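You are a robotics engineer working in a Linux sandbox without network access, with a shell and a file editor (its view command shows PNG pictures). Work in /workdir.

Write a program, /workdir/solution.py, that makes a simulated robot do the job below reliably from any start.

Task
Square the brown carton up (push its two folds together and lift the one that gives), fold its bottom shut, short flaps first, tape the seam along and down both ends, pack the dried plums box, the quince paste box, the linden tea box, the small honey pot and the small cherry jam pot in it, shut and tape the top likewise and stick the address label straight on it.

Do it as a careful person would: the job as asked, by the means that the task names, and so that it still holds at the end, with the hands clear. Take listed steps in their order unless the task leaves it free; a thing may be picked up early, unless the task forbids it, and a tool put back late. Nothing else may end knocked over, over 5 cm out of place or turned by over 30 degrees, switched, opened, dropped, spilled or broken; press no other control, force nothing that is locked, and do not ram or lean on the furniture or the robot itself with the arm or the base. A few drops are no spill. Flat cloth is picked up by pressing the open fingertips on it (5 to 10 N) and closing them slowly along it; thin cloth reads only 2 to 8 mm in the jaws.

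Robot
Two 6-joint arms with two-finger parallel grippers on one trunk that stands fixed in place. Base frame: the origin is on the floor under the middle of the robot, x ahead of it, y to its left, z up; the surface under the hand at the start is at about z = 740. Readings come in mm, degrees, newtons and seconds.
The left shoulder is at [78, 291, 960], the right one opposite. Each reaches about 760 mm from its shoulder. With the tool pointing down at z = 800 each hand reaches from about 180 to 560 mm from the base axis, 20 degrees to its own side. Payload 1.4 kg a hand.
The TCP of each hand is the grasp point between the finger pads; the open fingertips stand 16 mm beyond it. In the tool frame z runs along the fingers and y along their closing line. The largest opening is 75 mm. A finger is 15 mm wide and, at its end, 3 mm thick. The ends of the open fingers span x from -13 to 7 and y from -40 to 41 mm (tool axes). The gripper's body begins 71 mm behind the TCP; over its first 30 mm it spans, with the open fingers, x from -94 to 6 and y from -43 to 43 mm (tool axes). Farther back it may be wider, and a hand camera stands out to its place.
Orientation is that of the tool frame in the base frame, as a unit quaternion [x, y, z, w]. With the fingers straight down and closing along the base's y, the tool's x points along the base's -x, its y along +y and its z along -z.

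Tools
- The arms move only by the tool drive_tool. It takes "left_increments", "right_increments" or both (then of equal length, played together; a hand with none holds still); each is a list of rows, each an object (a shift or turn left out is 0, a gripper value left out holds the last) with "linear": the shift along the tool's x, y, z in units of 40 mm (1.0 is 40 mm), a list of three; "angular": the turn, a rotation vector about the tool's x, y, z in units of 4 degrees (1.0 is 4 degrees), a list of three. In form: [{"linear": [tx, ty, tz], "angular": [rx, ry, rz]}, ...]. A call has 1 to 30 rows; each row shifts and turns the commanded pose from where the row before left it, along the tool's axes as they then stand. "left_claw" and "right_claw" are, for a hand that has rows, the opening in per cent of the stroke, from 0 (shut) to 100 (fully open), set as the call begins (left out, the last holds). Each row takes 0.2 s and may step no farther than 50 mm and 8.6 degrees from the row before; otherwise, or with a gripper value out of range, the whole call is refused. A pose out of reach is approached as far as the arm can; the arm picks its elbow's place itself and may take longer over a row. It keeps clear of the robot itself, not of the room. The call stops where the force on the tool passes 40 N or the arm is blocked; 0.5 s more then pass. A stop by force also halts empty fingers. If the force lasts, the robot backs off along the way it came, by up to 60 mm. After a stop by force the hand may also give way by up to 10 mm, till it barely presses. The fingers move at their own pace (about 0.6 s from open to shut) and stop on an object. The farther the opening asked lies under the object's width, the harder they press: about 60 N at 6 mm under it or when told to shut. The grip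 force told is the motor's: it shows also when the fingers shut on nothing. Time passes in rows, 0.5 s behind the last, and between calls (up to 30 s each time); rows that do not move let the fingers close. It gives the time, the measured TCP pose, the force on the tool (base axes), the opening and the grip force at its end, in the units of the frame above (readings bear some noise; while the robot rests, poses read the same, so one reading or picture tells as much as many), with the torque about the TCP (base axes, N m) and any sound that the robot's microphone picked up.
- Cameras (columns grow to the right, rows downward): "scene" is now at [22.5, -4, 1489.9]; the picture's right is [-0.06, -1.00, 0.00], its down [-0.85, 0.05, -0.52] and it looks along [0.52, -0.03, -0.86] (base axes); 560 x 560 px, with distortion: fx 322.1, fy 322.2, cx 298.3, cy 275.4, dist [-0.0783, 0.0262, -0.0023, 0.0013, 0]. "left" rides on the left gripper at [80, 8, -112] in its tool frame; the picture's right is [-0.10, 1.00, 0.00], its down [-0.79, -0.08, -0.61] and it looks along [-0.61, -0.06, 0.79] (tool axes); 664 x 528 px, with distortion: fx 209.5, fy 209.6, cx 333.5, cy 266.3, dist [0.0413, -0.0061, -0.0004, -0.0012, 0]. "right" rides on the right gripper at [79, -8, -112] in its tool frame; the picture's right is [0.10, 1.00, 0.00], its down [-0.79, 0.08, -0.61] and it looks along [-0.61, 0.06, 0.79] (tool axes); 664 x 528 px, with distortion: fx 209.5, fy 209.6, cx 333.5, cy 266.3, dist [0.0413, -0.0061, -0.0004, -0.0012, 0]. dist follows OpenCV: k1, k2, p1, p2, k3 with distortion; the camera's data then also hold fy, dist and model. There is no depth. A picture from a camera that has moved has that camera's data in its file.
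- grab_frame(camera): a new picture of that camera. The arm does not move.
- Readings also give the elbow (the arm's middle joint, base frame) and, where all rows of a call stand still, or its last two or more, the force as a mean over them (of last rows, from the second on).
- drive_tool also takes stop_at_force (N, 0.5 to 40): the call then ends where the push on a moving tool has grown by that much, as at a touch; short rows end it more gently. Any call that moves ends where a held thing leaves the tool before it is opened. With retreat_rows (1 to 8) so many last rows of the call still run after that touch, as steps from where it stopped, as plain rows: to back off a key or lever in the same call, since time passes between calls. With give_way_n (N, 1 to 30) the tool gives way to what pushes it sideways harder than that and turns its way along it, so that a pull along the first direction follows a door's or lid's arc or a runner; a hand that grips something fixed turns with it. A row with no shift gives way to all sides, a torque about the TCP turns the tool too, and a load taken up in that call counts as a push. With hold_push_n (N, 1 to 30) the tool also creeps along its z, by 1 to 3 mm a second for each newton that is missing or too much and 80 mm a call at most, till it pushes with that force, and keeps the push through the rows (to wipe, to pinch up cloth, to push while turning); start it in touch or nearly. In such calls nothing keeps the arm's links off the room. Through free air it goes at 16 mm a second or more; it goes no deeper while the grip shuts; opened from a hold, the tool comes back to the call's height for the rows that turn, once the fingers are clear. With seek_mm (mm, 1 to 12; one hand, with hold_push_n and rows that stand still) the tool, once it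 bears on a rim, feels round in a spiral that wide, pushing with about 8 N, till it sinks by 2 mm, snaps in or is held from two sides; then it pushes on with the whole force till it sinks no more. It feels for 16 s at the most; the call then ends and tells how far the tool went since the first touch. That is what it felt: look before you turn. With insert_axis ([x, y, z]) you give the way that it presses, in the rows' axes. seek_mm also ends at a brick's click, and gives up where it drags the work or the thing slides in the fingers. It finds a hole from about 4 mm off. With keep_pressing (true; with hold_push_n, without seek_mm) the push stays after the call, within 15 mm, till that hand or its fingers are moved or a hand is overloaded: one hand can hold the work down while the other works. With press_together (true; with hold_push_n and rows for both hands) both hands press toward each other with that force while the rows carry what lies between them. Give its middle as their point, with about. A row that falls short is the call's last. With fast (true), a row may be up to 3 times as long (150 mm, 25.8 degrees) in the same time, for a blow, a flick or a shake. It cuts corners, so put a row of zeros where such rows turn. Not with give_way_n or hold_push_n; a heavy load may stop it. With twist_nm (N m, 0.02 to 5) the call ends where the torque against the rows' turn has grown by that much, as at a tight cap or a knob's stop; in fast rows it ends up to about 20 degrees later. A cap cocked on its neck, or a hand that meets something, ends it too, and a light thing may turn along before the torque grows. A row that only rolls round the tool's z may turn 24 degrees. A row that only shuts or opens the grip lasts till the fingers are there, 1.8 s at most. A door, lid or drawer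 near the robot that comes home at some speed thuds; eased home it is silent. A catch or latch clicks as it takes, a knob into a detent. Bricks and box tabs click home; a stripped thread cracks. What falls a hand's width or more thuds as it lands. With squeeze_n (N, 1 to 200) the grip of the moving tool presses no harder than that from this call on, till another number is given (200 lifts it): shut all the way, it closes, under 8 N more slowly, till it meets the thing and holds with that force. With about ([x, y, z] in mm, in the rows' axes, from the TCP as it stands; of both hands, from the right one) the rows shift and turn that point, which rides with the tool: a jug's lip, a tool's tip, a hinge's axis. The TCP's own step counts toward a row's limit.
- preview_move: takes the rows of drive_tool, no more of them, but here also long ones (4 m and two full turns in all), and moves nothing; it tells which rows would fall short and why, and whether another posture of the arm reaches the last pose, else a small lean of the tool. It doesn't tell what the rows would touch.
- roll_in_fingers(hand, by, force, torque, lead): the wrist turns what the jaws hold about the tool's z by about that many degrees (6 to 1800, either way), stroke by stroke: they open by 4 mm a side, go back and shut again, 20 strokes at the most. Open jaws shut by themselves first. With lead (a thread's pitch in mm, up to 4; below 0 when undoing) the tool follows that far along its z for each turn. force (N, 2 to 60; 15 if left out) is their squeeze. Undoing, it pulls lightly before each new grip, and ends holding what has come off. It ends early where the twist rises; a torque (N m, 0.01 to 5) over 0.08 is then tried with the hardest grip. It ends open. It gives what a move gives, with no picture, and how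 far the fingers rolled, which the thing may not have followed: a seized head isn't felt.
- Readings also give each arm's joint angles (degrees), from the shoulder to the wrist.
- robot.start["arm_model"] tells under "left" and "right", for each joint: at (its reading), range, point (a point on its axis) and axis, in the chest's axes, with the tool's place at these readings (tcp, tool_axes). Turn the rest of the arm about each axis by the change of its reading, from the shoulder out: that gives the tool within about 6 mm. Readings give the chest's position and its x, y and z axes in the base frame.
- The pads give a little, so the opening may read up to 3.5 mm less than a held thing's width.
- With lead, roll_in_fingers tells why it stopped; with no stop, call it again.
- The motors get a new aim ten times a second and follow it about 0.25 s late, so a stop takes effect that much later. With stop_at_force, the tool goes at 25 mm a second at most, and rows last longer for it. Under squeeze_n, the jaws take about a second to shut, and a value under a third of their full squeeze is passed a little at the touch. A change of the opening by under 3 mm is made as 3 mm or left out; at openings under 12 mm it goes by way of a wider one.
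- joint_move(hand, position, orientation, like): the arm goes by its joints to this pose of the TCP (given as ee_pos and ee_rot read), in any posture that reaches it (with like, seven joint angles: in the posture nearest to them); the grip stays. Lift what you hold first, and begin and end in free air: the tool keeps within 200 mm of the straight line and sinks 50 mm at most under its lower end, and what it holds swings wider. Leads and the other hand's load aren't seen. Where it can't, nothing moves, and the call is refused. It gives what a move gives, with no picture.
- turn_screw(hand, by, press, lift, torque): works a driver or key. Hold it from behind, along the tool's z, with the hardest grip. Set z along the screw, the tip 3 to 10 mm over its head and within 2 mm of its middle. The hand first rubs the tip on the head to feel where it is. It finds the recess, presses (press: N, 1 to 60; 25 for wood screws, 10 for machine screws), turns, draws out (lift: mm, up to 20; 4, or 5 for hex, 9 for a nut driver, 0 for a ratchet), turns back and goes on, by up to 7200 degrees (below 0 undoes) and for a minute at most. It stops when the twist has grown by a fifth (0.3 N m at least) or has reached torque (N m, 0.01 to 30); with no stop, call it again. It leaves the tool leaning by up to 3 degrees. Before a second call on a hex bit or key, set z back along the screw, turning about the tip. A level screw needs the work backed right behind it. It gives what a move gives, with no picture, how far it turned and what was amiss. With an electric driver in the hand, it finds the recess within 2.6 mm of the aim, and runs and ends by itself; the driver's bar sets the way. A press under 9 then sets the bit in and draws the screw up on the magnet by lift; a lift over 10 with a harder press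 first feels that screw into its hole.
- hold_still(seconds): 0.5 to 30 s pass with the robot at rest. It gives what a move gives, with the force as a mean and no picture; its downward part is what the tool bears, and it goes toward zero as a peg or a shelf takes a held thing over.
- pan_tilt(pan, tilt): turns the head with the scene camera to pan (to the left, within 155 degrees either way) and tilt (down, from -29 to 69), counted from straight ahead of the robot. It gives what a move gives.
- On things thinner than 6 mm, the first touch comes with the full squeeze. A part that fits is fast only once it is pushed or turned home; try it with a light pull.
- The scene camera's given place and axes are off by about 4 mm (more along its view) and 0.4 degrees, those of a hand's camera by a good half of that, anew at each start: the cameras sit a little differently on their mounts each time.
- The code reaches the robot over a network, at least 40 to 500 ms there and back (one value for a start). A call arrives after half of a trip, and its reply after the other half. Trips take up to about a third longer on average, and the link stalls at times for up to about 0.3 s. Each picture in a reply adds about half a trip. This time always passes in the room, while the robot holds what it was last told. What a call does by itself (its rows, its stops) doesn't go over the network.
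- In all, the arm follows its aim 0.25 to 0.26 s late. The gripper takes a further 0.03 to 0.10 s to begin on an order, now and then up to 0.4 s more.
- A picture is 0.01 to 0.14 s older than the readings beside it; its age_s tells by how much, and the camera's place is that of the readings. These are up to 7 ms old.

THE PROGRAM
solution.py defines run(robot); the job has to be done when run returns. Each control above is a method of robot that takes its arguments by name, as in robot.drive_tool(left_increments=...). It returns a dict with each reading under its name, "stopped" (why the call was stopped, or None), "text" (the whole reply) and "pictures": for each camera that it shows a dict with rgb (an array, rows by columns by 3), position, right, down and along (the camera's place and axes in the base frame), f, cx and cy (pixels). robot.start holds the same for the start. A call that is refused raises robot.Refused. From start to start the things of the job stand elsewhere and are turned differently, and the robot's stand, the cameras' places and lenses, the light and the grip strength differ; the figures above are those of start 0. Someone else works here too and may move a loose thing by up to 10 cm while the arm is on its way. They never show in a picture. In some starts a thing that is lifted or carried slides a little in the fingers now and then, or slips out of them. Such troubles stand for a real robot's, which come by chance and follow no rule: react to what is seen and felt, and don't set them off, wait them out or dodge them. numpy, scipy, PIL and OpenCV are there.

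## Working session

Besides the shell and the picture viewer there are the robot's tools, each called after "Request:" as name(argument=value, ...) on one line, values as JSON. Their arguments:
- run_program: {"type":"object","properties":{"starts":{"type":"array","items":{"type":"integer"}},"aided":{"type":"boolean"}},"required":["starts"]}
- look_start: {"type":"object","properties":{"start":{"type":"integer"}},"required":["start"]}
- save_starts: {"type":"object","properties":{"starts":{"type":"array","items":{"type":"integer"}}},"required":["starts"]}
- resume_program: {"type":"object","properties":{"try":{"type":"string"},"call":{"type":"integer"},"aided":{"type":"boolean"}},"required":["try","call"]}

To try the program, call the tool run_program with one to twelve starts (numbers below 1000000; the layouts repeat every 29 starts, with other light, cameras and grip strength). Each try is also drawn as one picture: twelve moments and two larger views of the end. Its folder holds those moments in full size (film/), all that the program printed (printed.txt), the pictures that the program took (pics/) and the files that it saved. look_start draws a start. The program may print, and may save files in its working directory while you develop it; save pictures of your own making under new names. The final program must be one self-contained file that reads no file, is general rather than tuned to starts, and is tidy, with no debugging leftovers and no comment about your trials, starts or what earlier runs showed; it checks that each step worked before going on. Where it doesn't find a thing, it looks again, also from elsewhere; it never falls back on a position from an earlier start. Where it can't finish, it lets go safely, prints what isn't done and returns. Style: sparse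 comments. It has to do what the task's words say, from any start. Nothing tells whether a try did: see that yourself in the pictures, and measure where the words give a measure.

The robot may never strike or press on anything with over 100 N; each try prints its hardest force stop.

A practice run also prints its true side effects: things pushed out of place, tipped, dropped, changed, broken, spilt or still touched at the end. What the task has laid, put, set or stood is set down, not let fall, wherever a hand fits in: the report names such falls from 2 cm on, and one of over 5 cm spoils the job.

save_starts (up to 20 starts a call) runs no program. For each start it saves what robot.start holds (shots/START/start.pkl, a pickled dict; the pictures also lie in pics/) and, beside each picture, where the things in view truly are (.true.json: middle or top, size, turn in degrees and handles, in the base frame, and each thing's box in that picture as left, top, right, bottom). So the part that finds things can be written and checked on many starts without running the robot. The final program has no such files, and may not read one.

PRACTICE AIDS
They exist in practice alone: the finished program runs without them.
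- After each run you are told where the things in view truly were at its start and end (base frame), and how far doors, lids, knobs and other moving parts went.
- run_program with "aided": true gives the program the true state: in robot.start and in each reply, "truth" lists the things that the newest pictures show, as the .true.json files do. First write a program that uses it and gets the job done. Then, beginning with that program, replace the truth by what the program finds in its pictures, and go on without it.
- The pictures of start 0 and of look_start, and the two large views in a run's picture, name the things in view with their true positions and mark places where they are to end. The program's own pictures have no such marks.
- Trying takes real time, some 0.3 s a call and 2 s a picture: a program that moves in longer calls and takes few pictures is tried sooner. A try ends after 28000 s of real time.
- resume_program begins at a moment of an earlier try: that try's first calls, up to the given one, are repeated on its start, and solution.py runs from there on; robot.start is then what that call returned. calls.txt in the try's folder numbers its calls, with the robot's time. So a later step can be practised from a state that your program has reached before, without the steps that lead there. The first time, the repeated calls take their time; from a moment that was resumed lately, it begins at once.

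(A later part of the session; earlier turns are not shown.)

```bash
cd /workdir; cat src/a_core.py src/b_motion.py
```

```text
import itertools
import re
from contextlib import contextmanager, suppress
from functools import lru_cache, partial

import cv2
import numpy as np
from scipy import ndimage
from scipy.spatial.transform import Rotation, Slerp

TABLE = 740.0
X, Y, Z = np.eye(3)
SIDES = ('left', 'right')
SIGN = {'left': 1, 'right': -1}
JOINTS = [0, 1, 3, 4, 5, 6]
STIFFNESS = np.array([80., 80, 80, 10, 10, 10])          # N m per radian
UPPER_ARM, FOREARM, HAND_LINK, ELBOW_KINK = 264., 252.2, 74., 13.76
WRIST = np.array([-44., 0, -166.3])                      # where the last two joint axes meet, in the tool frame
DEADBAND = np.array([.22, .9, .72, .7, .8, .58])         # degrees that friction holds a joint back
MOST_BIAS = np.array([2., 2.5, 2.5, 7, 7, 6])
MOST_LEAD = 11                                           # degrees; beyond it a resting arm counts as blocked
LINK_BALLS, NO_LOAD = 17, np.zeros((0, 4))


class Trouble(Exception):
    pass


class NoRoom(Trouble):
    pass


class FellShort(Trouble):
    pass


# ---------------------------------------------------------------- geometry

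def unit(v):
    return np.asarray(v, float) / np.linalg.norm(v)


def turn(axis, degrees):
    x, y, z = unit(axis)
    cross, angle = np.array([[0, -z, y], [z, 0, -x], [-y, x, 0]]), np.radians(degrees)[..., None, None]
    return np.eye(3) + np.sin(angle) * cross + (1 - np.cos(angle)) * (cross @ cross)


def frame(place=(0, 0, 0), axes=np.eye(3)):
    pose = np.zeros((*np.broadcast_shapes(np.shape(place)[:-1], axes.shape[:-2]), 4, 4))
    pose[..., :3, :3], pose[..., :3, 3], pose[..., 3, 3] = axes, place, 1
    return pose


def xyz(x, y, z):
    return np.stack(np.broadcast_arrays(x, y, z), -1).astype(float)


def ways(*choices):
    """All combinations, as one array for each list of choices."""
    return np.array(list(itertools.product(*choices)), float).T


def apply(pose, points):
    return np.asarray(points, float) @ pose[:3, :3].T + pose[:3, 3]


def inverse(pose):
    return frame(-pose[:3, :3].T @ pose[:3, 3], pose[:3, :3].T)


def nudge(pose, step):
    """The pose shifted by step[:3] mm and turned in place by step[3:] degrees, in base axes."""
    return frame(pose[:3, 3] + step[:3], cv2.Rodrigues(np.radians(step[3:]))[0] @ pose[:3, :3])


def gap(a, b):
    """The step that nudges pose a to pose b."""
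    spin = Rotation.from_matrix(b[:3, :3] @ a[:3, :3].T).as_rotvec(degrees=True)
    return np.r_[b[:3, 3] - a[:3, 3], spin]


def pointing(along, closing):
    """Tool axes with the fingers along one direction, closing along another."""
    z = unit(along)
    y = unit(closing - z * (z @ closing))
    return np.c_[np.cross(y, z), y, z]


def line(a, b, mm=10., degrees=None):
    step = gap(a, b)
    count = max(1, np.linalg.norm(step[:3]) / mm, np.linalg.norm(step[3:]) / (degrees or min(7, mm / 3)))
    return [nudge(a, step * t) for t in np.linspace(0, 1, int(np.ceil(count)) + 1)[1:]]


def route(poses, mm=10., degrees=None):
    return [p for a, b in zip(poses, poses[1:]) for p in line(a, b, mm, degrees)]


def wrap(degrees, period=360.):
    return (degrees + period / 2) % period - period / 2


def heading(v):
    return np.degrees(np.arctan2(v[1], v[0]))


def level(degrees):
    return xyz(np.cos(np.radians(degrees)), np.sin(np.radians(degrees)), 0)


def stand(x, y, yaw, z=TABLE):
    return frame(xyz(x, y, z), turn(Z, yaw))


def spot(pose):
    return np.array([*pose[:2, 3], heading(pose[:3, 0])])


def grid(*axes):
    return np.stack(np.meshgrid(*axes, indexing='ij'), -1).astype(float).squeeze()


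DOWN = pointing(-Z, Y)
TIP = np.array([-1., 0, 15])


def tip_at(place, axes, point=TIP):
    return frame(place, axes) @ frame(-np.asarray(point, float))


def back(pose, mm):
    return pose @ frame(np.multiply.outer(mm, -Z))


def lifted(pose, mm):
    return frame(np.multiply.outer(mm, Z)) @ pose


def wrench(poses, points, forces, torques=0.):
    """Forces at points as forces and torques (N mm) at the tool's poses."""
    return np.concatenate(np.broadcast_arrays(forces, np.cross(points - poses[..., :3, 3], forces) + torques), -1)


# ---------------------------------------------------------------- arms

class Arm:
    """One arm. Poses and joint angles are true ones unless they are called read or sent."""
    press = 0      # while planning: how hard it is going to press down

    def __init__(self, start, side):
        model = start['arm_model'][side]
        chest = frame(start['chest position'], Rotation.from_matrix(np.array(start['chest axes']).T).as_matrix())
        self.side = side
        self.zero = np.array(model['at'])[JOINTS]
        self.stops = np.array(model['range'])[JOINTS] + [.5, -.5]
        self.limits = self.stops + [1.5, -1.5]
        self.stops[2, 0], self.limits[2, 0] = 17, 22
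        self.points = apply(chest, np.array(model['point'])[JOINTS])
        self.axes = np.array([unit(chest[:3, :3] @ a) for a in np.array(model['axis'])[JOINTS]])
        self.tool = chest @ frame(model['tcp'], Rotation.from_matrix(np.array(model['tool_axes']).T).as_matrix())
        self.offset, self.base = np.zeros(6), np.eye(4)      # the calibration
        self.hold(None)
        self.read(start)
        self.asked = self.width
        self.lens = inverse(self.read_pose) @ camera_pose(start['pictures'][side])
        self.reset()

    def hold(self, thing, grasp=np.eye(4)):
        """Notes what the hand holds; grasp is the tool's pose in the thing's frame."""
        self.thing, self.grasp, self.weight, self.middle, self.load = thing, grasp, 0., np.zeros(3), NO_LOAD
        if thing:
            self.weight, self.middle, self.load = thing.weight, apply(inverse(grasp), thing.middle), filling(moved(inverse(grasp), thing.body))

    @contextmanager
    def as_if(self, thing=None, grasp=None, **state):
        saved = dict(vars(self))
        if thing:
            self.hold(thing, grasp)
        vars(self).update(state)
        try:
            yield
        finally:
            vars(self).update(saved)

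    def read(self, reply):
        self.read_pose = frame(reply[self.side + '_ee_pos'], Rotation.from_quat(reply[self.side + '_ee_rot']).as_matrix())
        self.read_q = np.array(reply[self.side + '_joint angles'])[JOINTS]
        self.width = reply[self.side + '_gripper_width']

    def reset(self, sent=None):
        self.sent, self.sent_q = self.read_pose if sent is None else sent, self.read_q
        self.aim, self.rub, self.lead, self.bias = self.q, np.zeros(6), np.zeros(6), np.zeros(6)
        self.anchored = False

    @property
    def q(self):
        return self.read_q + self.slack(self.read_q)

    @property
    def pose(self):
        return self.forward(self.q) @ inverse(self.nominal(self.read_q)) @ self.read_pose

    @property
    def goal(self):
        return self.forward(self.aim)

    def links(self, q):
        """Tool pose, joint places and joint axes for one or many sets of joint angles."""
        angles = np.radians(np.asarray(q) - self.zero)
        pose = np.broadcast_to(self.base, (*angles.shape[:-1], 4, 4)).copy()
        axes, place, points, directions = pose[..., :3, :3], pose[..., :3, 3], [], []
        for point, axis, angle in zip(self.points, self.axes, np.moveaxis(angles, -1, 0)):
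            points.append(axes @ point + place)
            directions.append(axes @ axis)
            cross, angle = np.cross(np.eye(3), axis), angle[..., None, None]
            axes[:] = axes @ (np.eye(3) + np.sin(angle) * cross + (1 - np.cos(angle)) * (cross @ cross))
            place[:] = points[-1] - axes @ point
        return pose @ self.tool, np.stack(points, -2), np.stack(directions, -2)

    def forward(self, q):
        return self.links(q)[0]

    def nominal(self, q):
        return inverse(self.base) @ self.forward(q)

    def slack(self, q):
        """How far the joints truly stand from their readings: their offsets, and the play and flex under the hand's weight."""
        pose, points, directions = self.links(q)
        middle = pose[..., None, :3, 3] + pose[..., None, :3, :3] @ [-35, 0, -120]
        torque = (np.cross(middle - points, -Z * .012) * directions).sum(-1)
        return self.offset + .18 * np.tanh(5 * torque) + 1.5 * torque / STIFFNESS

    def balls(self, q):
        """The room that hand, load and arm take, for each row of joint angles."""
        poses, points, directions = self.links(np.reshape(q, (-1, 6)))
        hand = np.vstack([hand_balls(self.width), self.load])
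        centres = hand[:, :3] @ poses[:, :3, :3].transpose(0, 2, 1) + poses[:, None, :3, 3]
        wrist = poses[:, :3, 3] + poses[:, :3, :3] @ WRIST
        shoulder, elbow, knuckle = points[:, 1], points[:, 2], points[:, 3]
        side = directions[:, 1] * np.sign(np.cross(Z, wrist - points[:, 0])[:, None] @ directions[:, 1, :, None])[:, 0]
        kink = elbow + (knuckle - elbow) * .056 + np.cross(knuckle - elbow, side) * .231
        motor = np.cross(wrist - knuckle, side) / HAND_LINK * 60
        bones = ((shoulder - Z * 40, elbow, 7), (kink, knuckle, 7), (knuckle + motor * .35, wrist + motor, 3))
        centres = np.concatenate([*[np.linspace(a, b, n, axis=1) for a, b, n in bones], centres], 1)
        radii = np.r_[np.repeat([42., 38, 35], [7, 7, 3]), hand[:, 3]]
        return np.concatenate([centres, np.broadcast_to(radii[:, None], (len(poses), len(radii), 1))], -1)

    def joints(self, poses):
        """Joint angles for many poses, and how many degrees each pose is from the nearest limit."""
        poses = inverse(self.base) @ np.asarray(poses)
        axes = poses[..., :3, :3]
        wrist = poses[..., :3, 3] + axes @ WRIST - self.points[0] * [1, 1, 0]
        pan = np.arctan2(wrist[..., 1], wrist[..., 0])
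        out = np.stack([np.cos(pan), np.sin(pan), 0 * pan], -1)
        side = np.cross(Z, out)
        along = axes[..., 2]
        dip = np.arctan2(-along[..., 2], (along * out).sum(-1))
        reach = np.hypot(wrist[..., 0], wrist[..., 1]) - 20 - HAND_LINK * np.cos(dip)
        rise = wrist[..., 2] - self.points[1, 2] + HAND_LINK * np.sin(dip)
        span = np.hypot(reach, rise)
        bend = np.arccos(np.clip((span ** 2 - UPPER_ARM ** 2 - FOREARM ** 2) / (2 * UPPER_ARM * FOREARM), -1, 1))
        shoulder = np.arctan2(reach, rise) - np.arctan2(FOREARM * np.sin(bend), UPPER_ARM + FOREARM * np.cos(bend))
        below = -out * np.sin(dip)[..., None] - Z * np.cos(dip)[..., None]
        roll = np.arctan2(-(below * axes[..., 1]).sum(-1), (below * axes[..., 0]).sum(-1))
        sway = np.arcsin(np.clip((along * side).sum(-1), -1, 1))
        mirror = -SIGN[self.side]
        q = np.degrees(np.stack([pan * mirror, shoulder, bend, dip - shoulder - bend, -sway * mirror, roll * mirror], -1))
        q = wrap(q + [0, 0, ELBOW_KINK, 90 - ELBOW_KINK, 90, 0])
        read = q - self.offset
        room = np.minimum((read - self.limits[:, 0]) * [1, 1, .4, 1, 1, 1], self.limits[:, 1] - read).min(-1)      # a stretched arm is unsteady
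        return q, room - np.maximum(span - UPPER_ARM - FOREARM, 0) / 3

    def solve(self, poses):
        """Joint angles for a pose or a path, or None where any of it is out of reach."""
        q, room = self.joints(poses)
        return q if room.min() > -2.5 else None

    def give(self, q, force, point=(0, 0, 0)):
        """How far the command has to lead the joints to exert a force (and a torque, in N mm) at a point of the tool."""
        pose, points, directions = self.links(q)
        force, torque = force[..., None, :3], force[..., None, 3:] if force.shape[-1] == 6 else 0
        levers = pose[..., None, :3, 3] + pose[..., None, :3, :3] @ point - points
        return np.degrees(((np.cross(levers, force) + torque) * directions).sum(-1) / 1000 / STIFFNESS)

    def correct(self, point=None, normal=None, gain=.7):
        """Adds the joints' error to the command, except for what a surface that the point bears on accounts for."""
        error = self.aim - self.q
        if normal is not None:
            give = self.give(self.q, normal, point)
            error = error - give * (give * STIFFNESS @ error) / (give * STIFFNESS @ give)
        self.bias = np.clip(self.bias + gain * error, -MOST_BIAS, MOST_BIAS)

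    def rows(self, path, leads):
        """The commanded poses for each step of a joint path; the command runs ahead of each joint by its friction."""
        rows = []
        for q, lead in zip(path, leads):
            self.rub = np.clip(self.rub + (q - self.aim) / .15, -1, 1)
            self.aim, self.lead = q, lead
            if self.weight:
                lead = lead + self.give(q, Z * self.weight, self.middle)
            self.sent_q = np.clip(q - self.slack(q) + lead + self.bias + self.rub * (DEADBAND + .15 * np.abs(lead)), *self.stops.T)
            rows.append(line(self.sent, self.nominal(self.sent_q), 48, 8.4))
            self.sent = rows[-1][-1]
        return rows


def increment(a, b):
    step = gap(a, b).reshape(2, 3) @ a[:3, :3]
    return {'linear': (step[0] / 40).tolist(), 'angular': (step[1] / 4).tolist()} if a is not b else {}


def camera_pose(picture):
    axes = np.c_[picture['right'], picture['down'], picture['along']]
    return frame(picture['position'], Rotation.from_matrix(axes).as_matrix())


# ---------------------------------------------------------------- room taken by the arms

def chain(a, b, radius, count):
    return np.c_[np.linspace(a, b, count), np.broadcast_to(radius, count)]


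@lru_cache(maxsize=64)
def hand_balls(width):
    """The hand as balls (x, y, z, radius) in the tool frame."""
    parts = [chain([-44, 0, -105], [-44, 0, -185], 32, 4),
             chain([0, 0, -125], [70, 0, -122], 10, 5), chain([83, 0, -118], [83, 0, -118], 24, 1)]
    for y in (-30, -10, 10, 30):
        parts.append(chain([-7, y, -78], [-81, y, -78], 15, 5))
    parts += [chain([x, -38, -69], [x, 38, -69], 5, 5) for x in (2, -90)]
    for z, back, thick in ((13, -9, 3), (4, -14, 6), (-7, -23, 9), (-20, -35, 12), (-36, -57, 17), (-54, -94, 23)):
        r = thick / 2
        for side in (-1, 1):
            y = side * (width / 2 + r)
            parts.append(chain([6 - r, y, z], [back + r, y, z], r, 3 + (z < -30) + (z < -50)))
    return np.vstack(parts)


def box_distance(balls, pose, half):
    reach = np.abs((balls[..., :3] - pose[:3, 3]) @ pose[:3, :3]) - half
    return np.linalg.norm(np.maximum(reach, 0), axis=-1) + np.minimum(reach.max(-1), 0) - balls[..., 3]


def ball_distance(a, b):
    p, q = a[..., :3], b[..., :3]
    squares = p @ np.swapaxes(-2 * q, -1, -2)
    squares += (p ** 2).sum(-1)[..., None]
    squares += (q ** 2).sum(-1)[..., None, :] + 1e-3
    between = np.sqrt(squares, out=squares)
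    between -= b[..., None, :, 3]
    return (between.min(-1) - a[..., 3]).min(-1)


def block(pose, size):
    return pose, np.asarray(size, float) / 2


def cuboid(low, high):
    return block(frame(np.add(low, high) / 2), np.subtract(high, low))


def moved(pose, blocks):
    return [(pose @ place, half) for place, half in blocks]


def filling(blocks):
    balls = []
    for pose, half in blocks:
        radius = half.min()
        centres = ways(*[np.linspace(radius - h, h - radius, int(np.ceil(1.3 * (h / radius - 1.2))) + 1) for h in half]).T
        balls.append(np.c_[apply(pose, centres), np.full(len(centres), radius + 2)])
    return np.vstack(balls)


BODY = [block(frame([31, 0, 872]), [208, 830, 40]), block(frame([-37, 0, 1200]), [90, 90, 700])]
from a_core import *


# ---------------------------------------------------------------- moving

class Mover:
    """Both arms, and the blocks that free moves keep clear of."""

    def __init__(self, robot):
        self.robot, self.reply = robot, robot.start
        self.arms = {side: Arm(robot.start, side) for side in SIDES}
        self.left, self.right = self.arms['left'], self.arms['right']
        self.blocks = {'table': [block(frame([650, 0, TABLE - 50]), [800, 2000, 100])]}
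        self.dice, self.sounds = np.random.default_rng(0), []

    def take(self, reply):
        self.reply = reply
        self.sounds += [sound for sound in ('rip', 'snap') for row in reply['text'].split('\n') if row.startswith('heard') and sound in row]
        for arm in self.arms.values():
            arm.read(reply)
        return reply

    def wait(self, seconds):
        self.take(self.robot.hold_still(seconds=seconds))

    def other(self, arm):
        return self.right if arm is self.left else self.left

    def self_room(self, arm, q):
        """The robot keeps clear of itself by its readings."""
        balls = arm.balls(q - arm.offset)
        balls[..., :3] = apply(inverse(arm.base), balls[..., :3])
        body = np.min([box_distance(balls[:, 10:], *b).min(-1) for b in BODY], 0)
        return np.minimum(body - 31, ball_distance(balls[:, LINK_BALLS:], balls[:, :5]) - 15)

    def distance(self, balls, ignore=()):
        return np.min([box_distance(balls, *b).min(-1) for name, blocks in self.blocks.items() if name not in ignore for b in blocks], 0)

    def room(self, arm, q, margin=18):
        """For each row of joint angles, the clearance in mm beyond the margins."""
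        balls, other = arm.balls(q), self.other(arm)
        return np.min([self.self_room(arm, q), ball_distance(balls, other.balls(other.aim)) - 35, self.distance(balls) - margin], 0)

    def drive(self, paths, leads=None, rest=2, preview=False, regardless=False, **options):
        """Plays joint paths, one for each arm that moves. With preview, it moves nothing and returns False if the robot objects."""
        length = max(map(len, paths.values())) + rest
        plan = {arm: np.array([padded(paths.get(arm, [arm.aim]), length), padded((leads or {}).get(arm, [arm.lead]), length)]) for arm in self.arms.values()}
        saved = {arm: dict(vars(arm)) for arm in paths}
        rows, steps = {arm: [arm.sent] for arm in paths}, {arm: arm.rows(*plan[arm]) for arm in paths}
        for i, arm in itertools.product(range(length), paths):
            rows[arm] += padded(steps[arm][i], max(len(s[i]) for s in steps.values()))
        count = len(rows[arm]) - 1
        for i, part in enumerate(np.array_split(np.arange(count), -(-count // 30))):
            call = {arm.side + '_increments': [increment(*rows[arm][k:k + 2]) for k in part] for arm in paths}
            if preview and not i and 'fall short' in self.robot.preview_move(**call)['text']:
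                for arm in paths:
                    vars(arm).update(saved[arm])
                return False
            reply = self.take(self.robot.drive_tool(**call, **options))
            if reply['stopped'] or 'out of reach' in reply['text']:
                for arm in plan:
                    arm.reset(None if reply['stopped'] else reached(arm, rows[arm][part[0]:part[-1] + 2], reply['text']) if arm in paths else arm.sent)
                return self.resume(plan, reply['stopped'] or 'an arm fell short of its path', regardless)
        return True

    def resume(self, plan, reason, regardless):
        """Goes on after a harmless stop. A command that leads the arm by much may count as blocked or out of reach; it then presses less."""
        done = sum(np.abs(path - arm.q).sum(1) for arm, (path, _) in plan.items()).argmin()
        most = max(np.abs(lead[done:]).max() for _, lead in plan.values())
        pressing = 'blocked' in reason and most > 7 or 'fell short' in reason and most > 2.5
        if not (pressing or regardless and 'left the tool' in reason):
            raise (FellShort if 'fell short' in reason else Trouble)(reason)
        return self.drive({arm: path[done:] for arm, (path, _) in plan.items()},
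                          {arm: lead[done:] * (.75 if pressing else 1) for arm, (_, lead) in plan.items()}, regardless=regardless)

    def anchor(self, arm, q=None):
        """Makes the robot's commanded pose known again, here or close by; for a hand in free air."""
        if q is not None:
            arm.rows([np.clip(q, *(arm.limits + arm.offset[:, None] + [8, -4]).T)], [np.zeros(6)])
        arm.sent = arm.nominal(arm.sent_q)
        spin = Rotation.from_matrix(arm.sent[:3, :3]).as_quat()
        self.take(self.robot.joint_move(hand=arm.side, position=arm.sent[:3, 3].tolist(), orientation=spin.tolist()))
        arm.anchored = True

    def push(self, *moves, most=MOST_LEAD, **options):
        """Each move is (arm, poses) or (arm, poses, forces that the tool is to exert along them)."""
        paths, leads = {}, {}
        for arm, poses, *forces in moves:
            paths[arm] = arm.solve(poses)
            if paths[arm] is None:
                raise Trouble('the %s hand cannot reach along its path' % arm.side)
            lead = arm.give(paths[arm], np.asarray(forces[0] if forces else np.zeros(3), float))
            leads[arm] = lead * most / np.abs(lead).max(1, keepdims=True, initial=most)
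        return self.drive(paths, leads, **options)

    def slide(self, arm, *poses, mm=12, **options):
        return self.push((arm, route([arm.goal, *poses], mm)), **options)

    def roomier(self, arm, pose, highest=60):
        """The nearest pose, from this one back or up, that leaves room for the errors of a free move."""
        behind, above = ways(range(0, 61, 12), range(0, highest + 1, 12))
        poses = lifted(back(pose, behind), above)
        q, reach = arm.joints(poses)
        room = np.minimum(self.room(arm, q), 0) + np.minimum(reach - 6, 0) - 999 * ((reach < 2) | (np.abs(q - q[0]).max(1) > highest / 6 + 20))
        return poses[(room - (behind + above) / 20).argmax()]

    def travel(self, arm, goal, pace=6):
        """A free move around the known blocks, to joint angles."""
        start = self.roomier(arm, arm.goal, 200)
        if not np.allclose(start, arm.goal):
            with suppress(FellShort):
                self.drive({arm: arm.joints(line(arm.goal, start, 12))[0]}, {arm: [np.zeros(6)]})
        ends = np.minimum(self.room(arm, [arm.aim, goal]), 0)

        def free(a, b):
            path = joint_line(a, b, 2.5)
            near = np.linalg.norm(arm.forward(path)[:, None, :3, 3] - arm.forward([arm.aim, goal])[:, :3, 3], axis=-1)
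            return (self.room(arm, path) >= np.minimum(ends - 3 + near / 8, 0).min(-1)).all()

        for stops in itertools.islice(self.detours(arm, goal, free), 16):
            arm.bias = np.zeros(6)
            path = np.vstack([joint_line(a, b, pace) for a, b in zip(stops, stops[1:])])
            if self.drive({arm: path}, {arm: [np.zeros(6)]}, preview=True):
                return arm.anchored or self.anchor(arm)
            if not arm.anchored:
                self.anchor(arm, arm.joints(start)[0])
                return self.travel(arm, goal, pace)
        raise Trouble('no free way for the %s hand' % arm.side)

    def come(self, arm, pose):
        """To a pose in free air, exactly."""
        near = self.roomier(arm, pose)
        if arm.solve([pose, near]) is None:
            raise Trouble('the %s hand cannot reach a pose' % arm.side)
        self.travel(arm, arm.solve(near))
        self.settle(arm, 3)
        if not np.allclose(near, pose):
            self.slide(arm, pose)
        self.settle(arm, times=2)

    def detours(self, arm, goal, free):
        """Free ways, as lists of postures, the shorter first. Those that swing a load upward come last."""
        def length(stops):
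            return np.linalg.norm(np.diff(stops, axis=0) * [1.5, 1.5, 1, .7, .5, .3], axis=1).sum()

        def usable(vias):
            vias = np.clip(vias, *(arm.limits + arm.offset[:, None] + [3, -3]).T)
            return [via for some in np.array_split(vias, len(vias) // 50 + 1) for via in some[self.room(arm, some) > 0]]

        def leg(a, b):
            if (*a, *b) not in known:
                known[(*a, *b)] = free(a, b)
            return known[(*a, *b)]

        start, known = arm.aim, {}
        if free(start, goal):
            yield [start, goal]
        spread = self.dice.normal(size=(500, 6)) * [14, 18, 20, 22, 15, 20] * self.dice.uniform(.3, 2, (500, 1))
        behind, above = ways((0, 50), (40, 80, 130))
        outs, ins = [usable(arm.joints(lifted(back(arm.forward(end), behind), above))[0]) for end in (start, goal)]
        every = outs + ins + usable(start + (goal - start) * self.dice.uniform(size=(500, 1)) + spread + [0, -10, -8, 0, 0, 0])
        for steepest in (-.3, .2, 1) if arm.thing else (1,):
            vias = sorted((via for via in every if arm.forward(via)[2, 2] <= steepest), key=lambda via: length([start, via, goal]))
            routes = sorted([[start, via, goal] for via in vias] + [[start, a, b, goal] for a in outs for b in ins], key=length)
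            yield from (stops for stops in routes if all(map(leg, stops, stops[1:])))
            pairs = itertools.product([via for via in vias if leg(start, via)][:20], [via for via in vias if leg(via, goal)][:20])
            yield from ([start, a, b, goal] for a, b in pairs if leg(a, b))

    def grip(self, arm, mm, **options):
        self.take(self.robot.drive_tool(**{arm.side + '_increments': [{}], arm.side + '_claw': mm / .75}, **options))
        for each in self.arms.values() if self.reply['stopped'] else ():
            each.reset()
        arm.anchored &= 'out of reach' not in self.reply['text']
        arm.asked, before = mm, mm
        for _ in range(6):
            if abs(arm.width - before) < .4:
                break
            before = arm.width
            self.wait(.5)
        return arm.width

    def settle(self, arm, mm=1.5, times=4):
        """Takes out what friction and sag have left of the error, in free air."""
        least, most = arm.bias - MOST_BIAS / 2, arm.bias + MOST_BIAS / 2
        for _ in range(times):
            error = arm.aim - arm.q
            if np.linalg.norm(gap(arm.pose, arm.goal) * [1, 1, 1, 1.5, 1.5, 1.5]) < mm:
                return
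            off = np.abs(error) > .12
            turned = off & (arm.rub * error < 0)
            arm.bias = np.clip(arm.bias + error * (off & ~turned) * .9, least, most)
            arm.rub = np.where(off, np.sign(error), arm.rub)
            self.drive({arm: [arm.aim]}, rest=1)


def reached(arm, poses, text):
    """The commanded pose after a call that has ended at a row that fell short."""
    for side, row, mm in sorted(re.findall(r'(\w+) hand out of reach.*?row (\d+).*?short by ([\d.]+) mm', text), key=lambda found: found[0] != arm.side):
        a, b = poses[int(row) - 1:int(row) + 1]
        return nudge(b, gap(b, a) * min(1, float(mm) / (np.linalg.norm(gap(a, b)[:3]) + 1e-6)) * (side == arm.side))
    return poses[-1]


def padded(rows, count):
    return list(rows) + [rows[-1]] * (count - len(rows))


def joint_line(a, b, degrees):
    return np.linspace(a, b, int(np.abs((b - a) * [1.3, 1.3, 1, .8, .8, .6]).max() / degrees) + 2)[1:]
```

```bash
cd /workdir; cat src/c_carton.py src/f_plan.py; cat dev/harness.py
```

```text
from b_motion import *


# ---------------------------------------------------------------- the carton

HALF = np.array([111.7, 76.5, 50.5])      # to the middle of the card; x runs along the seam
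FLAP, CARD = 75.5, 3.5
OUTSIDE = HALF + CARD / 2
ON_FLAPS, ON_BOTTOM = TABLE + HALF[2] + FLAP, TABLE + OUTSIDE[2]      # heights of its middle
SHORT_FLAPS, LONG_FLAPS = ((1, 0), (-1, 0)), ((0, 1), (0, -1))
FLAPS = SHORT_FLAPS + LONG_FLAPS
FOOT = [cuboid([-OUTSIDE[0], -OUTSIDE[1], 0], [OUTSIDE[0], OUTSIDE[1], 100])]


def flat_carton():
    """Seen with the long wall of its lower layer on the left; x runs from its bottom flaps to its top flaps."""
    blocks = []
    for a, b, wall in (([-35, 1.75], [185, 1.75], 50.7), ([-185, 11], [35, 11], 50.7), ([35, 11], [185, 5.5], 47.2), ([-185, 7], [-35, 1.75], 47.2)):
        a, b = np.r_[0, a], np.r_[0, b]
        middle, width = frame((a + b) / 2, np.c_[X, unit(b - a), np.cross(X, unit(b - a))]), np.linalg.norm(b - a)
        blocks.append(block(middle, [2 * wall, width, CARD]))
        blocks += [block(middle @ frame(X * end * (wall + FLAP / 2)), [FLAP, width - 6, CARD]) for end in (-1, 1)]
    return blocks


FLAT, FLAT_FOOT = flat_carton(), [cuboid([-126, -185, 0], [126, 185, 8])]
LOWER_WALL = frame([0, 75, 0])      # in the frame of the flat carton


def tube(base, angle):
    """The carton lying on a long wall, whose middle is at base, and opened by this angle."""
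    rise = turn(X, -angle) @ -Y * 2 * HALF[1]
    a, b = np.array([[0, HALF[0], CARD / 2], [0, -HALF[0], CARD / 2]])
    corners = [a, b, b + rise, a + rise]
    return [block(base @ frame((p + q) / 2, np.c_[X, unit(q - p), np.cross(X, unit(q - p))]), [2 * (HALF[2] + FLAP), np.linalg.norm(q - p), CARD])
            for p, q in zip(corners, corners[1:] + corners[:1])]


def flap_frame(box, flap, angle):
    """At an upper flap's hinge: x along it, y out of the flap's outer face, z toward its free edge."""
    out = np.array([*flap, 0.])
    return box @ frame(out * HALF + Z * (HALF[2] - CARD * abs(flap[0])), np.c_[np.cross(out, Z), out, Z] @ turn(X, angle))


def panels(box, angles):
    """The walls, down to the table, and then the upper flaps as blocks."""
    walls, flaps = [], []
    for flap in FLAPS:
        width, hinge = 2 * HALF[abs(flap[0])], flap_frame(box, flap, 0)
        depth = hinge[2, 3] - TABLE
        walls.append(block(hinge @ frame([0, 0, -depth / 2]), [width + CARD, CARD, depth]))
        flaps.append(block(flap_frame(box, flap, angles[flap]) @ frame([0, 0, FLAP / 2]), [width - 7, CARD, FLAP]))
    return walls + flaps


def solid(box, above=0.):
    """The standing carton as one block, up to so far above its walls."""
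    return moved(box, [cuboid([-OUTSIDE[0], -OUTSIDE[1], TABLE - box[2, 3]], OUTSIDE + Z * above)])
from e_eyes import *


# ---------------------------------------------------------------- planning

ROOMY, GOOD = 22, 11      # room, roughly in mm to spare
EASY, UNEASE = np.array([0, 30, 90, 20, 90, 0]), np.array([0, .005, .005, .01, .015, .005])
CELL, ORIGIN = 4, np.array([0, -900])
CHART = grid(np.arange(0, 1100, CELL), np.arange(-900, 900, CELL), TABLE, 0)


def around(wish, reach=(150, 180, 30)):
    """Places (x, y, yaw) about a wished one, and their costs."""
    offsets = ways(*[np.arange(-r, r + 1, step) for r, step in zip(reach, (15, 15, 6))]).T
    return wish + offsets, np.linalg.norm(offsets * [1, 1, 2.5], axis=1)


def screen(point, normal, thick=16):
    """An upright partition that keeps two hands apart."""
    return block(frame(point + Z * 200, turn(Z, heading(normal))), [thick, 420, 600])


def blend(axes, marks, values):
    return Slerp(marks, Rotation.from_matrix(axes))(np.clip(values, marks[0], marks[-1])).as_matrix()


class Planner(Eyes):
    setbacks = 0      # in the present step; they make the choices vary

    def clearance(self, arm, q, near, ignore, excuse):
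        """The hand works close to the near blocks, and may touch them with what lies within excuse of its tip. Near balls are the other arm."""
        balls = arm.balls(q)
        away = np.linalg.norm((hand_balls(arm.width)[:, :3] - TIP)[:, ::2], axis=1)
        spare = np.r_[np.full(LINK_BALLS, 4), np.interp(away, [0, 80], [16, 6]), np.full(len(arm.load), 24)]
        excused = spare + np.pad(99 * (away < excuse), (LINK_BALLS, len(arm.load)))
        room = [self.self_room(arm, q) * 3 + 6, self.distance(balls, (*ignore, 'table')), (box_distance(balls, *self.blocks['table'][0]) + spare).min(-1)]
        if arm.press or arm.weight > 2:
            lead = arm.give(q, Z * (arm.weight - arm.press), arm.middle)
            sent = q + lead * MOST_LEAD / np.abs(lead).max(-1, keepdims=True, initial=MOST_LEAD) * 1.15
            room += [self.self_room(arm, sent) * 3 + 12] + [ball_distance(arm.balls(sent), b) - 20 for b in near if not isinstance(b, tuple)]
        room += [(box_distance(balls, *b) + excused).min(-1) if isinstance(b, tuple) else ball_distance(balls, b) - 25 for b in near]
        return np.min(room, 0)

    def pick(self, arm, stages, cost=0., ignore=('carton',), excuse=10, width=0, jump=100, **state):
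        """The room of the best way through some stages, and its index. A stage is (a tool pose for each way, what is near)."""
        q, reach = arm.joints(np.reshape(np.broadcast_arrays(*[poses for poses, _ in stages]), (len(stages), -1, 4, 4)))
        room = np.minimum(reach.min(0) * 1.5, ROOMY) - 99 * (np.abs(np.diff(q, axis=0)).max((0, 2), initial=0) > jump)
        cost = cost + np.abs(q - EASY).mean(0) @ UNEASE + self.dice.uniform(0, 2 * self.setbacks, len(room))

        def loss(ways):
            return (ROOMY - room[ways]) ** 2 / 20 + cost[ways]

        order = np.argsort(loss(slice(None)))
        best, least = order[0], np.inf
        with arm.as_if(**state):
            for some in np.split(order[room[order] > -2][:700], range(8, 700, 50)):
                for row, (_, near), arm.width in zip(q, stages, np.broadcast_to(width, len(stages))):
                    some = some[loss(some) < least]
                    if len(some):
                        room[some] = np.minimum(room[some], self.clearance(arm, row[some], near, ignore, excuse))
                if len(some) and loss(some).min() < least:
                    best, least = some[loss(some).argmin()], loss(some).min()
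        return room[best], best

    def stroke(self, arm, keys):
        """Room and tool axes for the closed tip at each key (a place, what is near), turning as little as it can."""
        layers, total = [], 0
        for place, near in keys:
            q, reach = arm.joints(tip_at(place, ATTITUDES))
            some = np.flatnonzero((reach > 1) & (ATTITUDES[:, 2, 2] < -.45))
            if not len(some):
                return -99, None
            with arm.as_if(width=0):
                room = np.minimum(np.minimum(reach[some] * 1.5, ROOMY), self.clearance(arm, q[some], near, ('carton',), 10))
            kept = np.argsort(2 * np.abs(q[some] - EASY) @ UNEASE - room)[:400]
            some, room, before = some[kept], room[kept], None
            if layers:
                change = np.linalg.norm((q[some, None] - layers[-1][1]) * [1, 1, 1, 1, 1, .6], axis=-1)
                steps = total + (change / 15) ** 2
                before, total = steps.argmin(1), steps.min(1)
            total = total + (ROOMY - room) ** 2 / 10
            layers.append((some, q[some], before, room))
        index, axes, least = total.argmin(), [], ROOMY
        for some, _, before, room in layers[::-1]:
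            axes.insert(0, ATTITUDES[some[index]])
            least, index = min(least, room[index]), None if before is None else before[index]
        return least, np.array(axes)

    def balls_at(self, arm, poses, **state):
        """The room that the arm takes at the poses, and where it is commanded to so as to bear its load there."""
        with arm.as_if(**state):
            q, arm.load = arm.joints(poses)[0], arm.load - [0, 0, 0, 10]      # the robot's own margin does not apply to a load
            balls = arm.balls(q)
            if not arm.weight:
                return balls
            arm.load = NO_LOAD
            return np.hstack([balls, arm.balls(q + arm.give(q, Z * arm.weight * 1.2, arm.middle))])

    def gauge(self, body, ignore, overhang, reserved=()):
        """A function that tells how far a body, stood at places (x, y, yaw), keeps from other things and from the table's edge."""
        blocks = [b for name, blocks in self.blocks.items() if name not in (*ignore, 'table') for b in blocks] + list(reserved)
        pose, half = self.table
        chart = overhang - box_distance(CHART, pose, half + Z * 999)
        for pose, half in blocks:
            chart = np.minimum(chart, box_distance(CHART + [0, 0, max(0, pose[2, 3] - half[2] - TABLE), 0], pose, half))
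        points = np.vstack([apply(pose, ways(*[np.linspace(-h, h, int(h / 14) + 2) for h in half[:2]], [0]).T) for pose, half in body])

        def leeway(places):
            x, y, yaw = np.reshape(places, (-1, 3)).T
            spots = np.c_[x, y][:, None] + points[:, :2] @ turn(Z, -yaw)[:, :2, :2]
            cells = np.clip(np.rint((spots - ORIGIN) / CELL).astype(int), 0, np.array(chart.shape) - 1)
            return chart[cells[..., 0], cells[..., 1]].min(1)

        return leeway

    def site(self, leeway, places, cost, judge, tries=50):
        """The cheapest free place where the judge finds good room, or else the roomiest: its room and its pose."""
        free = leeway(places)
        places = places[free > 4][np.argsort((cost + 3 * np.clip(30 - free, 0, None))[free > 4])]
        best, promise = (-99, None), np.full(len(places), -999.)
        tried, covered = np.zeros((2, len(places)), bool)
        for count in range(min(tries * 4, len(places))):
            if best[0] >= max(GOOD - count * 2 / tries, 6):
                break
            climbing = covered.all() or count > tries / 2 and count % 2
            i = np.where(tried, -np.inf, promise).argmax() if climbing else covered.argmin()
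            room, distance = judge(stand(*places[i])), np.linalg.norm((places - places[i]) * [1, 1, 2.5], axis=1)
            if room > best[0] + .3:
                best = room, stand(*places[i])
            tried[i], promise = True, np.maximum(promise, room - distance / 3)
            covered |= distance < np.clip((GOOD - room) * 2.5, 20, 70)
        return best

    def way(self, leeway, start, end):
        """Places along a free way from one pose to another, in short steps."""
        start, end = spot(start), spot(end)
        end[2] = start[2] + wrap(end[2] - start[2])
        vias = start + (end - start) * self.dice.uniform(size=(600, 3)) + self.dice.normal(size=(600, 3)) * [50, 50, 8]
        vias[0] = (start + end) / 2
        lengths = np.linalg.norm(np.array([vias - start, vias - end]) * [1, 1, 2.5], axis=-1)
        least, best = np.minimum(leeway([start, end]) - 1, 10), (-np.inf, None)
        for i in np.argsort(lengths.sum(0)):
            steps = (lengths[:, i] // 7 + 2).astype(int)
            places = np.vstack([np.linspace(start, vias[i], steps[0]), np.linspace(vias[i], end, steps[1])[1:]])
            spare = (leeway(places) - np.minimum(10, np.minimum(least[0] + np.arange(len(places)), least[1] + np.arange(len(places))[::-1]))).min()
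            best = max(best, (spare, places), key=lambda b: b[0])
            if spare >= 0:
                break
        if best[0] < -14:
            raise Trouble('no free way for the carton')
        return best[1]
"""sim harness: solution.py = `from harness import *` + `def run(robot): main(robot, until=...)`.
log.txt (log), marks.pkl (checkpoints: resume at the call named by 'MARK'), cases.pkl (perception cases), world.pkl"""
import warnings; warnings.simplefilter("ignore")
import sys,pickle,glob,traceback,time,os,copy; sys.path[:0]=['/workdir/src','/workdir/dev']
from spy import *
from j_job import *
from old import truth_box
from ds import thing_truth,thing_err
np.set_printoptions(precision=1,suppress=True,linewidth=190)
def append(name,x):
    with open(name,'ab') as f: pickle.dump(x,f)
def items(name):
    with open(name,'rb') as f:
        while True:
            try: yield pickle.load(f)
            except EOFError: return
def describe(R): z=R[:3,2]; return '(lean %.0f to %.0f, x to %.0f/%.0f)'%(np.degrees(np.arccos(-z[2])),heading(z),heading(R[:3,0]),np.degrees(np.arcsin(R[2,0])))
def where(): return '<'.join('%s:%d'%(f.name,f.lineno) for f in traceback.extract_stack()[::-1] if '/src/' in f.filename and 'motion' not in f.filename)[:110]
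def state(j): return pickle.dumps({k:v for k,v in vars(j).items() if k not in('robot','reply','scene','shots','now')})
TRACE=[]
class Dev(Job):
    shots=None; now={}
    def say(s,*a): log('%5d %5.0f'%(s.robot.n,s.robot.time),*a)
    def look(s,c='scene'):
        n=s.robot.n; v=super().look(c)
        if s.robot.n>n:
            g=s.robot.last; s.now={t['name']:t for t in g.get('truth') or []}
            s.shot=(c,pack_picture(g['pictures'][c]),{h:(a.read_q,a.read_pose,a.width) for h,a in s.arms.items()},s.now,s.robot.n)
        if s.shots is not None: s.shots.append(s.shot)
        return v
    def case(s,kind,call,*args):
        if s.shots is not None: return call()
        shot=vars(s).pop('shot',None); before=state(s); s.shot=shot; s.shots=[]
        try: return call()
        finally: append('cases.pkl',(kind,args,before,s.shots)); s.shots=None
    def true_box(s,tag='',camera=None):
        if camera: s.look(camera)
        fl=' '.join('%s%s=%.0f'%(n.split()[2][0],n.split()[3][0],t['now']) for n,t in sorted(s.now.items()) if n.endswith(('flap','wall')) and 'now' in t)
        if s.box is not None and s.now.get('brown carton inside'):
            t=s.now['brown carton inside']; return s.say('   truth',tag,t['top'][:2],'%.0f'%(t['yaw']%180),fl)
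        try: B,a,U,an=truth_box(s.now)
        except Exception: return s.say('   truth',tag,fl)
        if U is None: s.say('   truth',tag,'tube %.0f'%a,B[:3,3],'x',B[:3,0]*100,'z',B[:3,2]*100)
        else: s.say('   truth',tag,spot(U),'z %.1f skew %.0f'%(U[2,3],a-90),[an.get(f) for f in FLAPS])
    def see_box(s):
        want=spot(s.box),[round(s.angles[f]) for f in FLAPS]
        s.case('box',super().see_box); s.say('  box',spot(s.box),[round(s.angles[f]) for f in FLAPS],'expected',*want); s.true_box()
    def see_tube(s):
        want=spot(s.base); s.case('tube',super().see_tube); s.say('  tube',spot(s.base),'%.0f'%s.opening,'expected',want)
        w=s.now.get('brown carton')
        if w: s.say('   truth base',w['centre'],'%.1f'%wrap(w['yaw']+90,180),[t['now'] for n,t in s.now.items() if n.endswith('wall')])
    def see(s,*things):
        s.case('see',lambda:Job.see(s,*things),[t.name for t in things])
        for t in things: s.say('  see',t.name,spot(t.pose),'err',thing_err(s.now,t))
    def confirm(s,arm,t):
        before=spot(t.pose); s.case('confirm',lambda:Job.confirm(s,arm,t),arm.side,t.name); s.say('  confirm',t.name,'moved',spot(t.pose)-before,'err',thing_err(s.now,t))
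    def grip(s,arm,mm,**k):
        w=super().grip(arm,mm,**k)
        if mm==0 and w>.05: s.say('  grip',arm.side,w)
        return w
    verbose=False
    def drive(s,paths,leads=None,**k):
        try: return super().drive(paths,leads,**k)
        finally:
            w=where()
            for a in paths:
                e=gap(a.goal,a.pose); drift=np.linalg.norm(gap(a.sent,a.read_pose)[:3])
                if s.verbose in(True,'snap') or np.linalg.norm(e[:3])>14 and k.get('rest')!=0: s.say('     ',a.side[0],w[:48],a.pose[:3,3].round(),'err',e.round(),'lag %.0f'%drift)
            if s.verbose=='snap' and 'settle' not in [f.name for f in traceback.extract_stack()] and k.get('rest')!=0: s.snap()
    def snap(s,*cams):
        for c in cams or ['scene']: g=s.robot.grab_frame(camera=c); s.now={t['name']:t for t in g.get('truth') or []}
        s.true_box('snap')
    def put_down(s,arm,pose): s.say('  put',arm.thing.name,spot(pose)); super().put_down(arm,pose)
    def carry(s,p): s.say('  carry',p[0],p[-1]); super().carry(p)
    def drag(s,h,p,*a,**k): r=super().drag(h,p,*a,**k); s.say('  drag',p[0],spot(r)); return r
    def inspect_gun(s):
        try: s.case('gun',super().inspect_gun)
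        finally: s.say('  gun in hand',gap(np.eye(4),TAPING_GRASP@inverse(s.right.grasp)),'roller',apply(TAPING_GRASP@inverse(s.right.grasp),ROLLER)-ROLLER)
    def inspect_label(s,p):
        import j_job; F=j_job.fit; out=[]
        def spy(*a,**k): out.append(F(*a,**k)); return out[-1]
        j_job.fit=spy
        try: return s.case('label',lambda:Job.inspect_label(s,p),p)
        finally: j_job.fit=F; t=s.now.get('address label'); s.say('  label in hand',*max(out,key=lambda f:f[1],default=()),'truth',t and (t['centre'],t['yaw']),'held',spot(s.left.pose@inverse(p)))
    def find_label(s):
        t=s.now.get('address label'); s.say('  label truth in box',t and (apply(inverse(s.box),t['centre']),wrap(t['yaw']+90-spot(s.box)[2],180),t.get('tilt')),'planned',s.label_site[:2,3]); r=s.case('stuck',super().find_label); s.say('  label seen',spot(inverse(s.box)@r)); return r
    def felt(s,box,*a): r=super().felt(box,*a); s.say('  felt',apply(inverse(box),r[:3,3])); return r
    trace=None
    def take(s,r):
        n=len(s.sounds); super().take(r)
        TRACE.append((s.robot.n,r['time'],where(),{h:(a.aim,a.lead,a.q,a.width,a.pose[:3,3],a.goal[:3,3],r[h+'_ft_force']) for h,a in s.arms.items()}))
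        if s.trace is not None: s.trace.append('(%.0f,%.0f,%.0f)'%tuple(s.roller(s.box))+''.join(x[0].upper() for x in s.sounds[n:]))
        return r
    def roll(s,box,d,*a,**k):
        s.trace=[]
        try: super().roll(box,d,*a,**k)
        finally: s.say('    ',*s.trace); s.trace=None
    def tape_cover(s): 
        r=super().tape_cover(); v=s.look(); y=np.arange(-60,61,2); c=v.at(v.colour,apply(s.box,grid([-100,0,100],y,OUTSIDE[2])))@[1,-1,0]; w=np.clip(c-np.median(c[:,np.r_[:8,-8:0]])-.15,0,.2)
        if r: s.say('  cover %.2f'%r,'offset',w@y/w.sum(1))
        return r
    def lay_out(s): t=super().lay_out(); s.say('  squaring room, tilt',*s.plan_squaring(s.base)); return t
    def resume(s,plan,reason,r): s.say('  resume',reason[:50],where()); return super().resume(plan,reason,r)
    def bend_out(s,f): s.say('  bend out',f,round(s.seen[f],1)); super().bend_out(f)
    def lay_tape(s,*a): r=super().lay_tape(*a); s.say('  tape',a[0],r,len(s.sounds),'snap' in s.sounds); return r
    def ready(s,plan,*a):
        r=super().ready(plan,*a); s.say('  ready room %.0f'%plan(s.box)[0]); return r
    def let_go(s):
        e=sys.exc_info()
        if e[1]: s.say('TROUBLE',repr(e[1])[:200],'<'.join('%s:%d'%(f.name,f.lineno) for f in traceback.extract_tb(e[2])[::-1] if '/src/' in f.filename)); s.troubles+=1
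        s.snap('left','right','scene')
        if s.troubles>s.most: raise StopIteration
        super().let_go()
    def survey(s):
        r=s.case('survey',super().survey); s.say('offsets',s.left.offset,s.right.offset)
        st=copy.deepcopy({k:v for k,v in s.robot.start.items() if k!='truth'})
        for c in st['pictures'].values(): c.pop('rgb')
        pickle.dump((st,s.table,s.leaflet,s.base@inverse(LOWER_WALL),{t.name:t.pose for t in(s.gun,s.label,*s.goods)}),open('world.pkl','wb')); return r
def resumed(robot):
    r=robot.start; RUN=os.getcwd().split('_')[-1]+'/' if 'start' in os.getcwd() else ''
    for f in sorted(glob.glob('/workdir/runs/*/marks.pkl'))[::-1]:
        for t,pos,n,index,blob in items(f):
            if abs(t-r['time'])<.26 and np.allclose(pos,[*r['left_ee_pos'],*r['right_ee_pos']],atol=4) and (not RUN or RUN in f): log('resumed',f,n,t-r['time'],np.subtract(pos,[*r['left_ee_pos'],*r['right_ee_pos']])); return n,index+5*(index>6 and f<'/workdir/runs/095'),pickle.loads(blob)
    raise RuntimeError('no mark %s %s %s'%(r['time'],r['left_ee_pos'],os.getcwd()))
def main(robot,until=None,most=3,cls=None,seconds=5000,after=None,verbose=False):
    t0=time.time(); spy=Spy(robot); cls=cls or Dev; first=0
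    if robot.start['time']>0:
        spy.n,first,saved=resumed(robot); spy.start=pickle.load(open('/workdir/shots/12/start.pkl','rb')); j=cls(spy)
        for t,new in zip([saved['gun'],saved['label'],*saved['goods']],all_things()):
            vars(t).update({k:v for k,v in vars(new).items() if k not in vars(t) or k in('marks','body','second','tint','sign','close')})
        for h in SIDES: vars(saved['arms'][h]).update({k:v for k,v in vars(j.arms[h]).items() if k not in vars(saved['arms'][h])})
        vars(j).update(saved); j.take(robot.start)
        if saved.get('gun_home') is not None and not j.gun.origins: j.gun.origins=[saved['gun_home']]
    else: j=cls(spy)
    j.troubles,j.most,j.verbose=0,most,verbose; name=''
    def marked(index,name,step):
        def call(*a):
            if spy.time>seconds: raise StopIteration
            j.wait(.5); shot=vars(j).pop('shot',None); r=j.reply
            append('marks.pkl',(r['time'],[*r['left_ee_pos'],*r['right_ee_pos']],spy.n,index,state(j))); j.say('MARK',index,name)
            return step(*a)
        return call
    gone=[t for t in j.goods if t.pose is None and first]
    for t in gone: t.pose=np.eye(4)
    try:
        for index,(name,step,*details) in enumerate(j.steps()):
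            if index<first: continue
            while gone: gone.pop().pose=None
            if until and name.startswith(until): break
            j.attempt(marked(index,name,step),*details)
        else: name='ALL DONE'
        if after: after(j)
    except StopIteration: name='GAVE UP at '+name
    except Trouble as e: name='FAILED %s: %s'%(name,e)
    except Exception: log(traceback.format_exc()); name='CRASH in '+name
    pickle.dump(TRACE,open('trace.pkl','wb')); j.say('END',name); print('%s; troubles %d; sim %.0f s, real %.0f s'%(name,j.troubles,spy.time,time.time()-t0))
```

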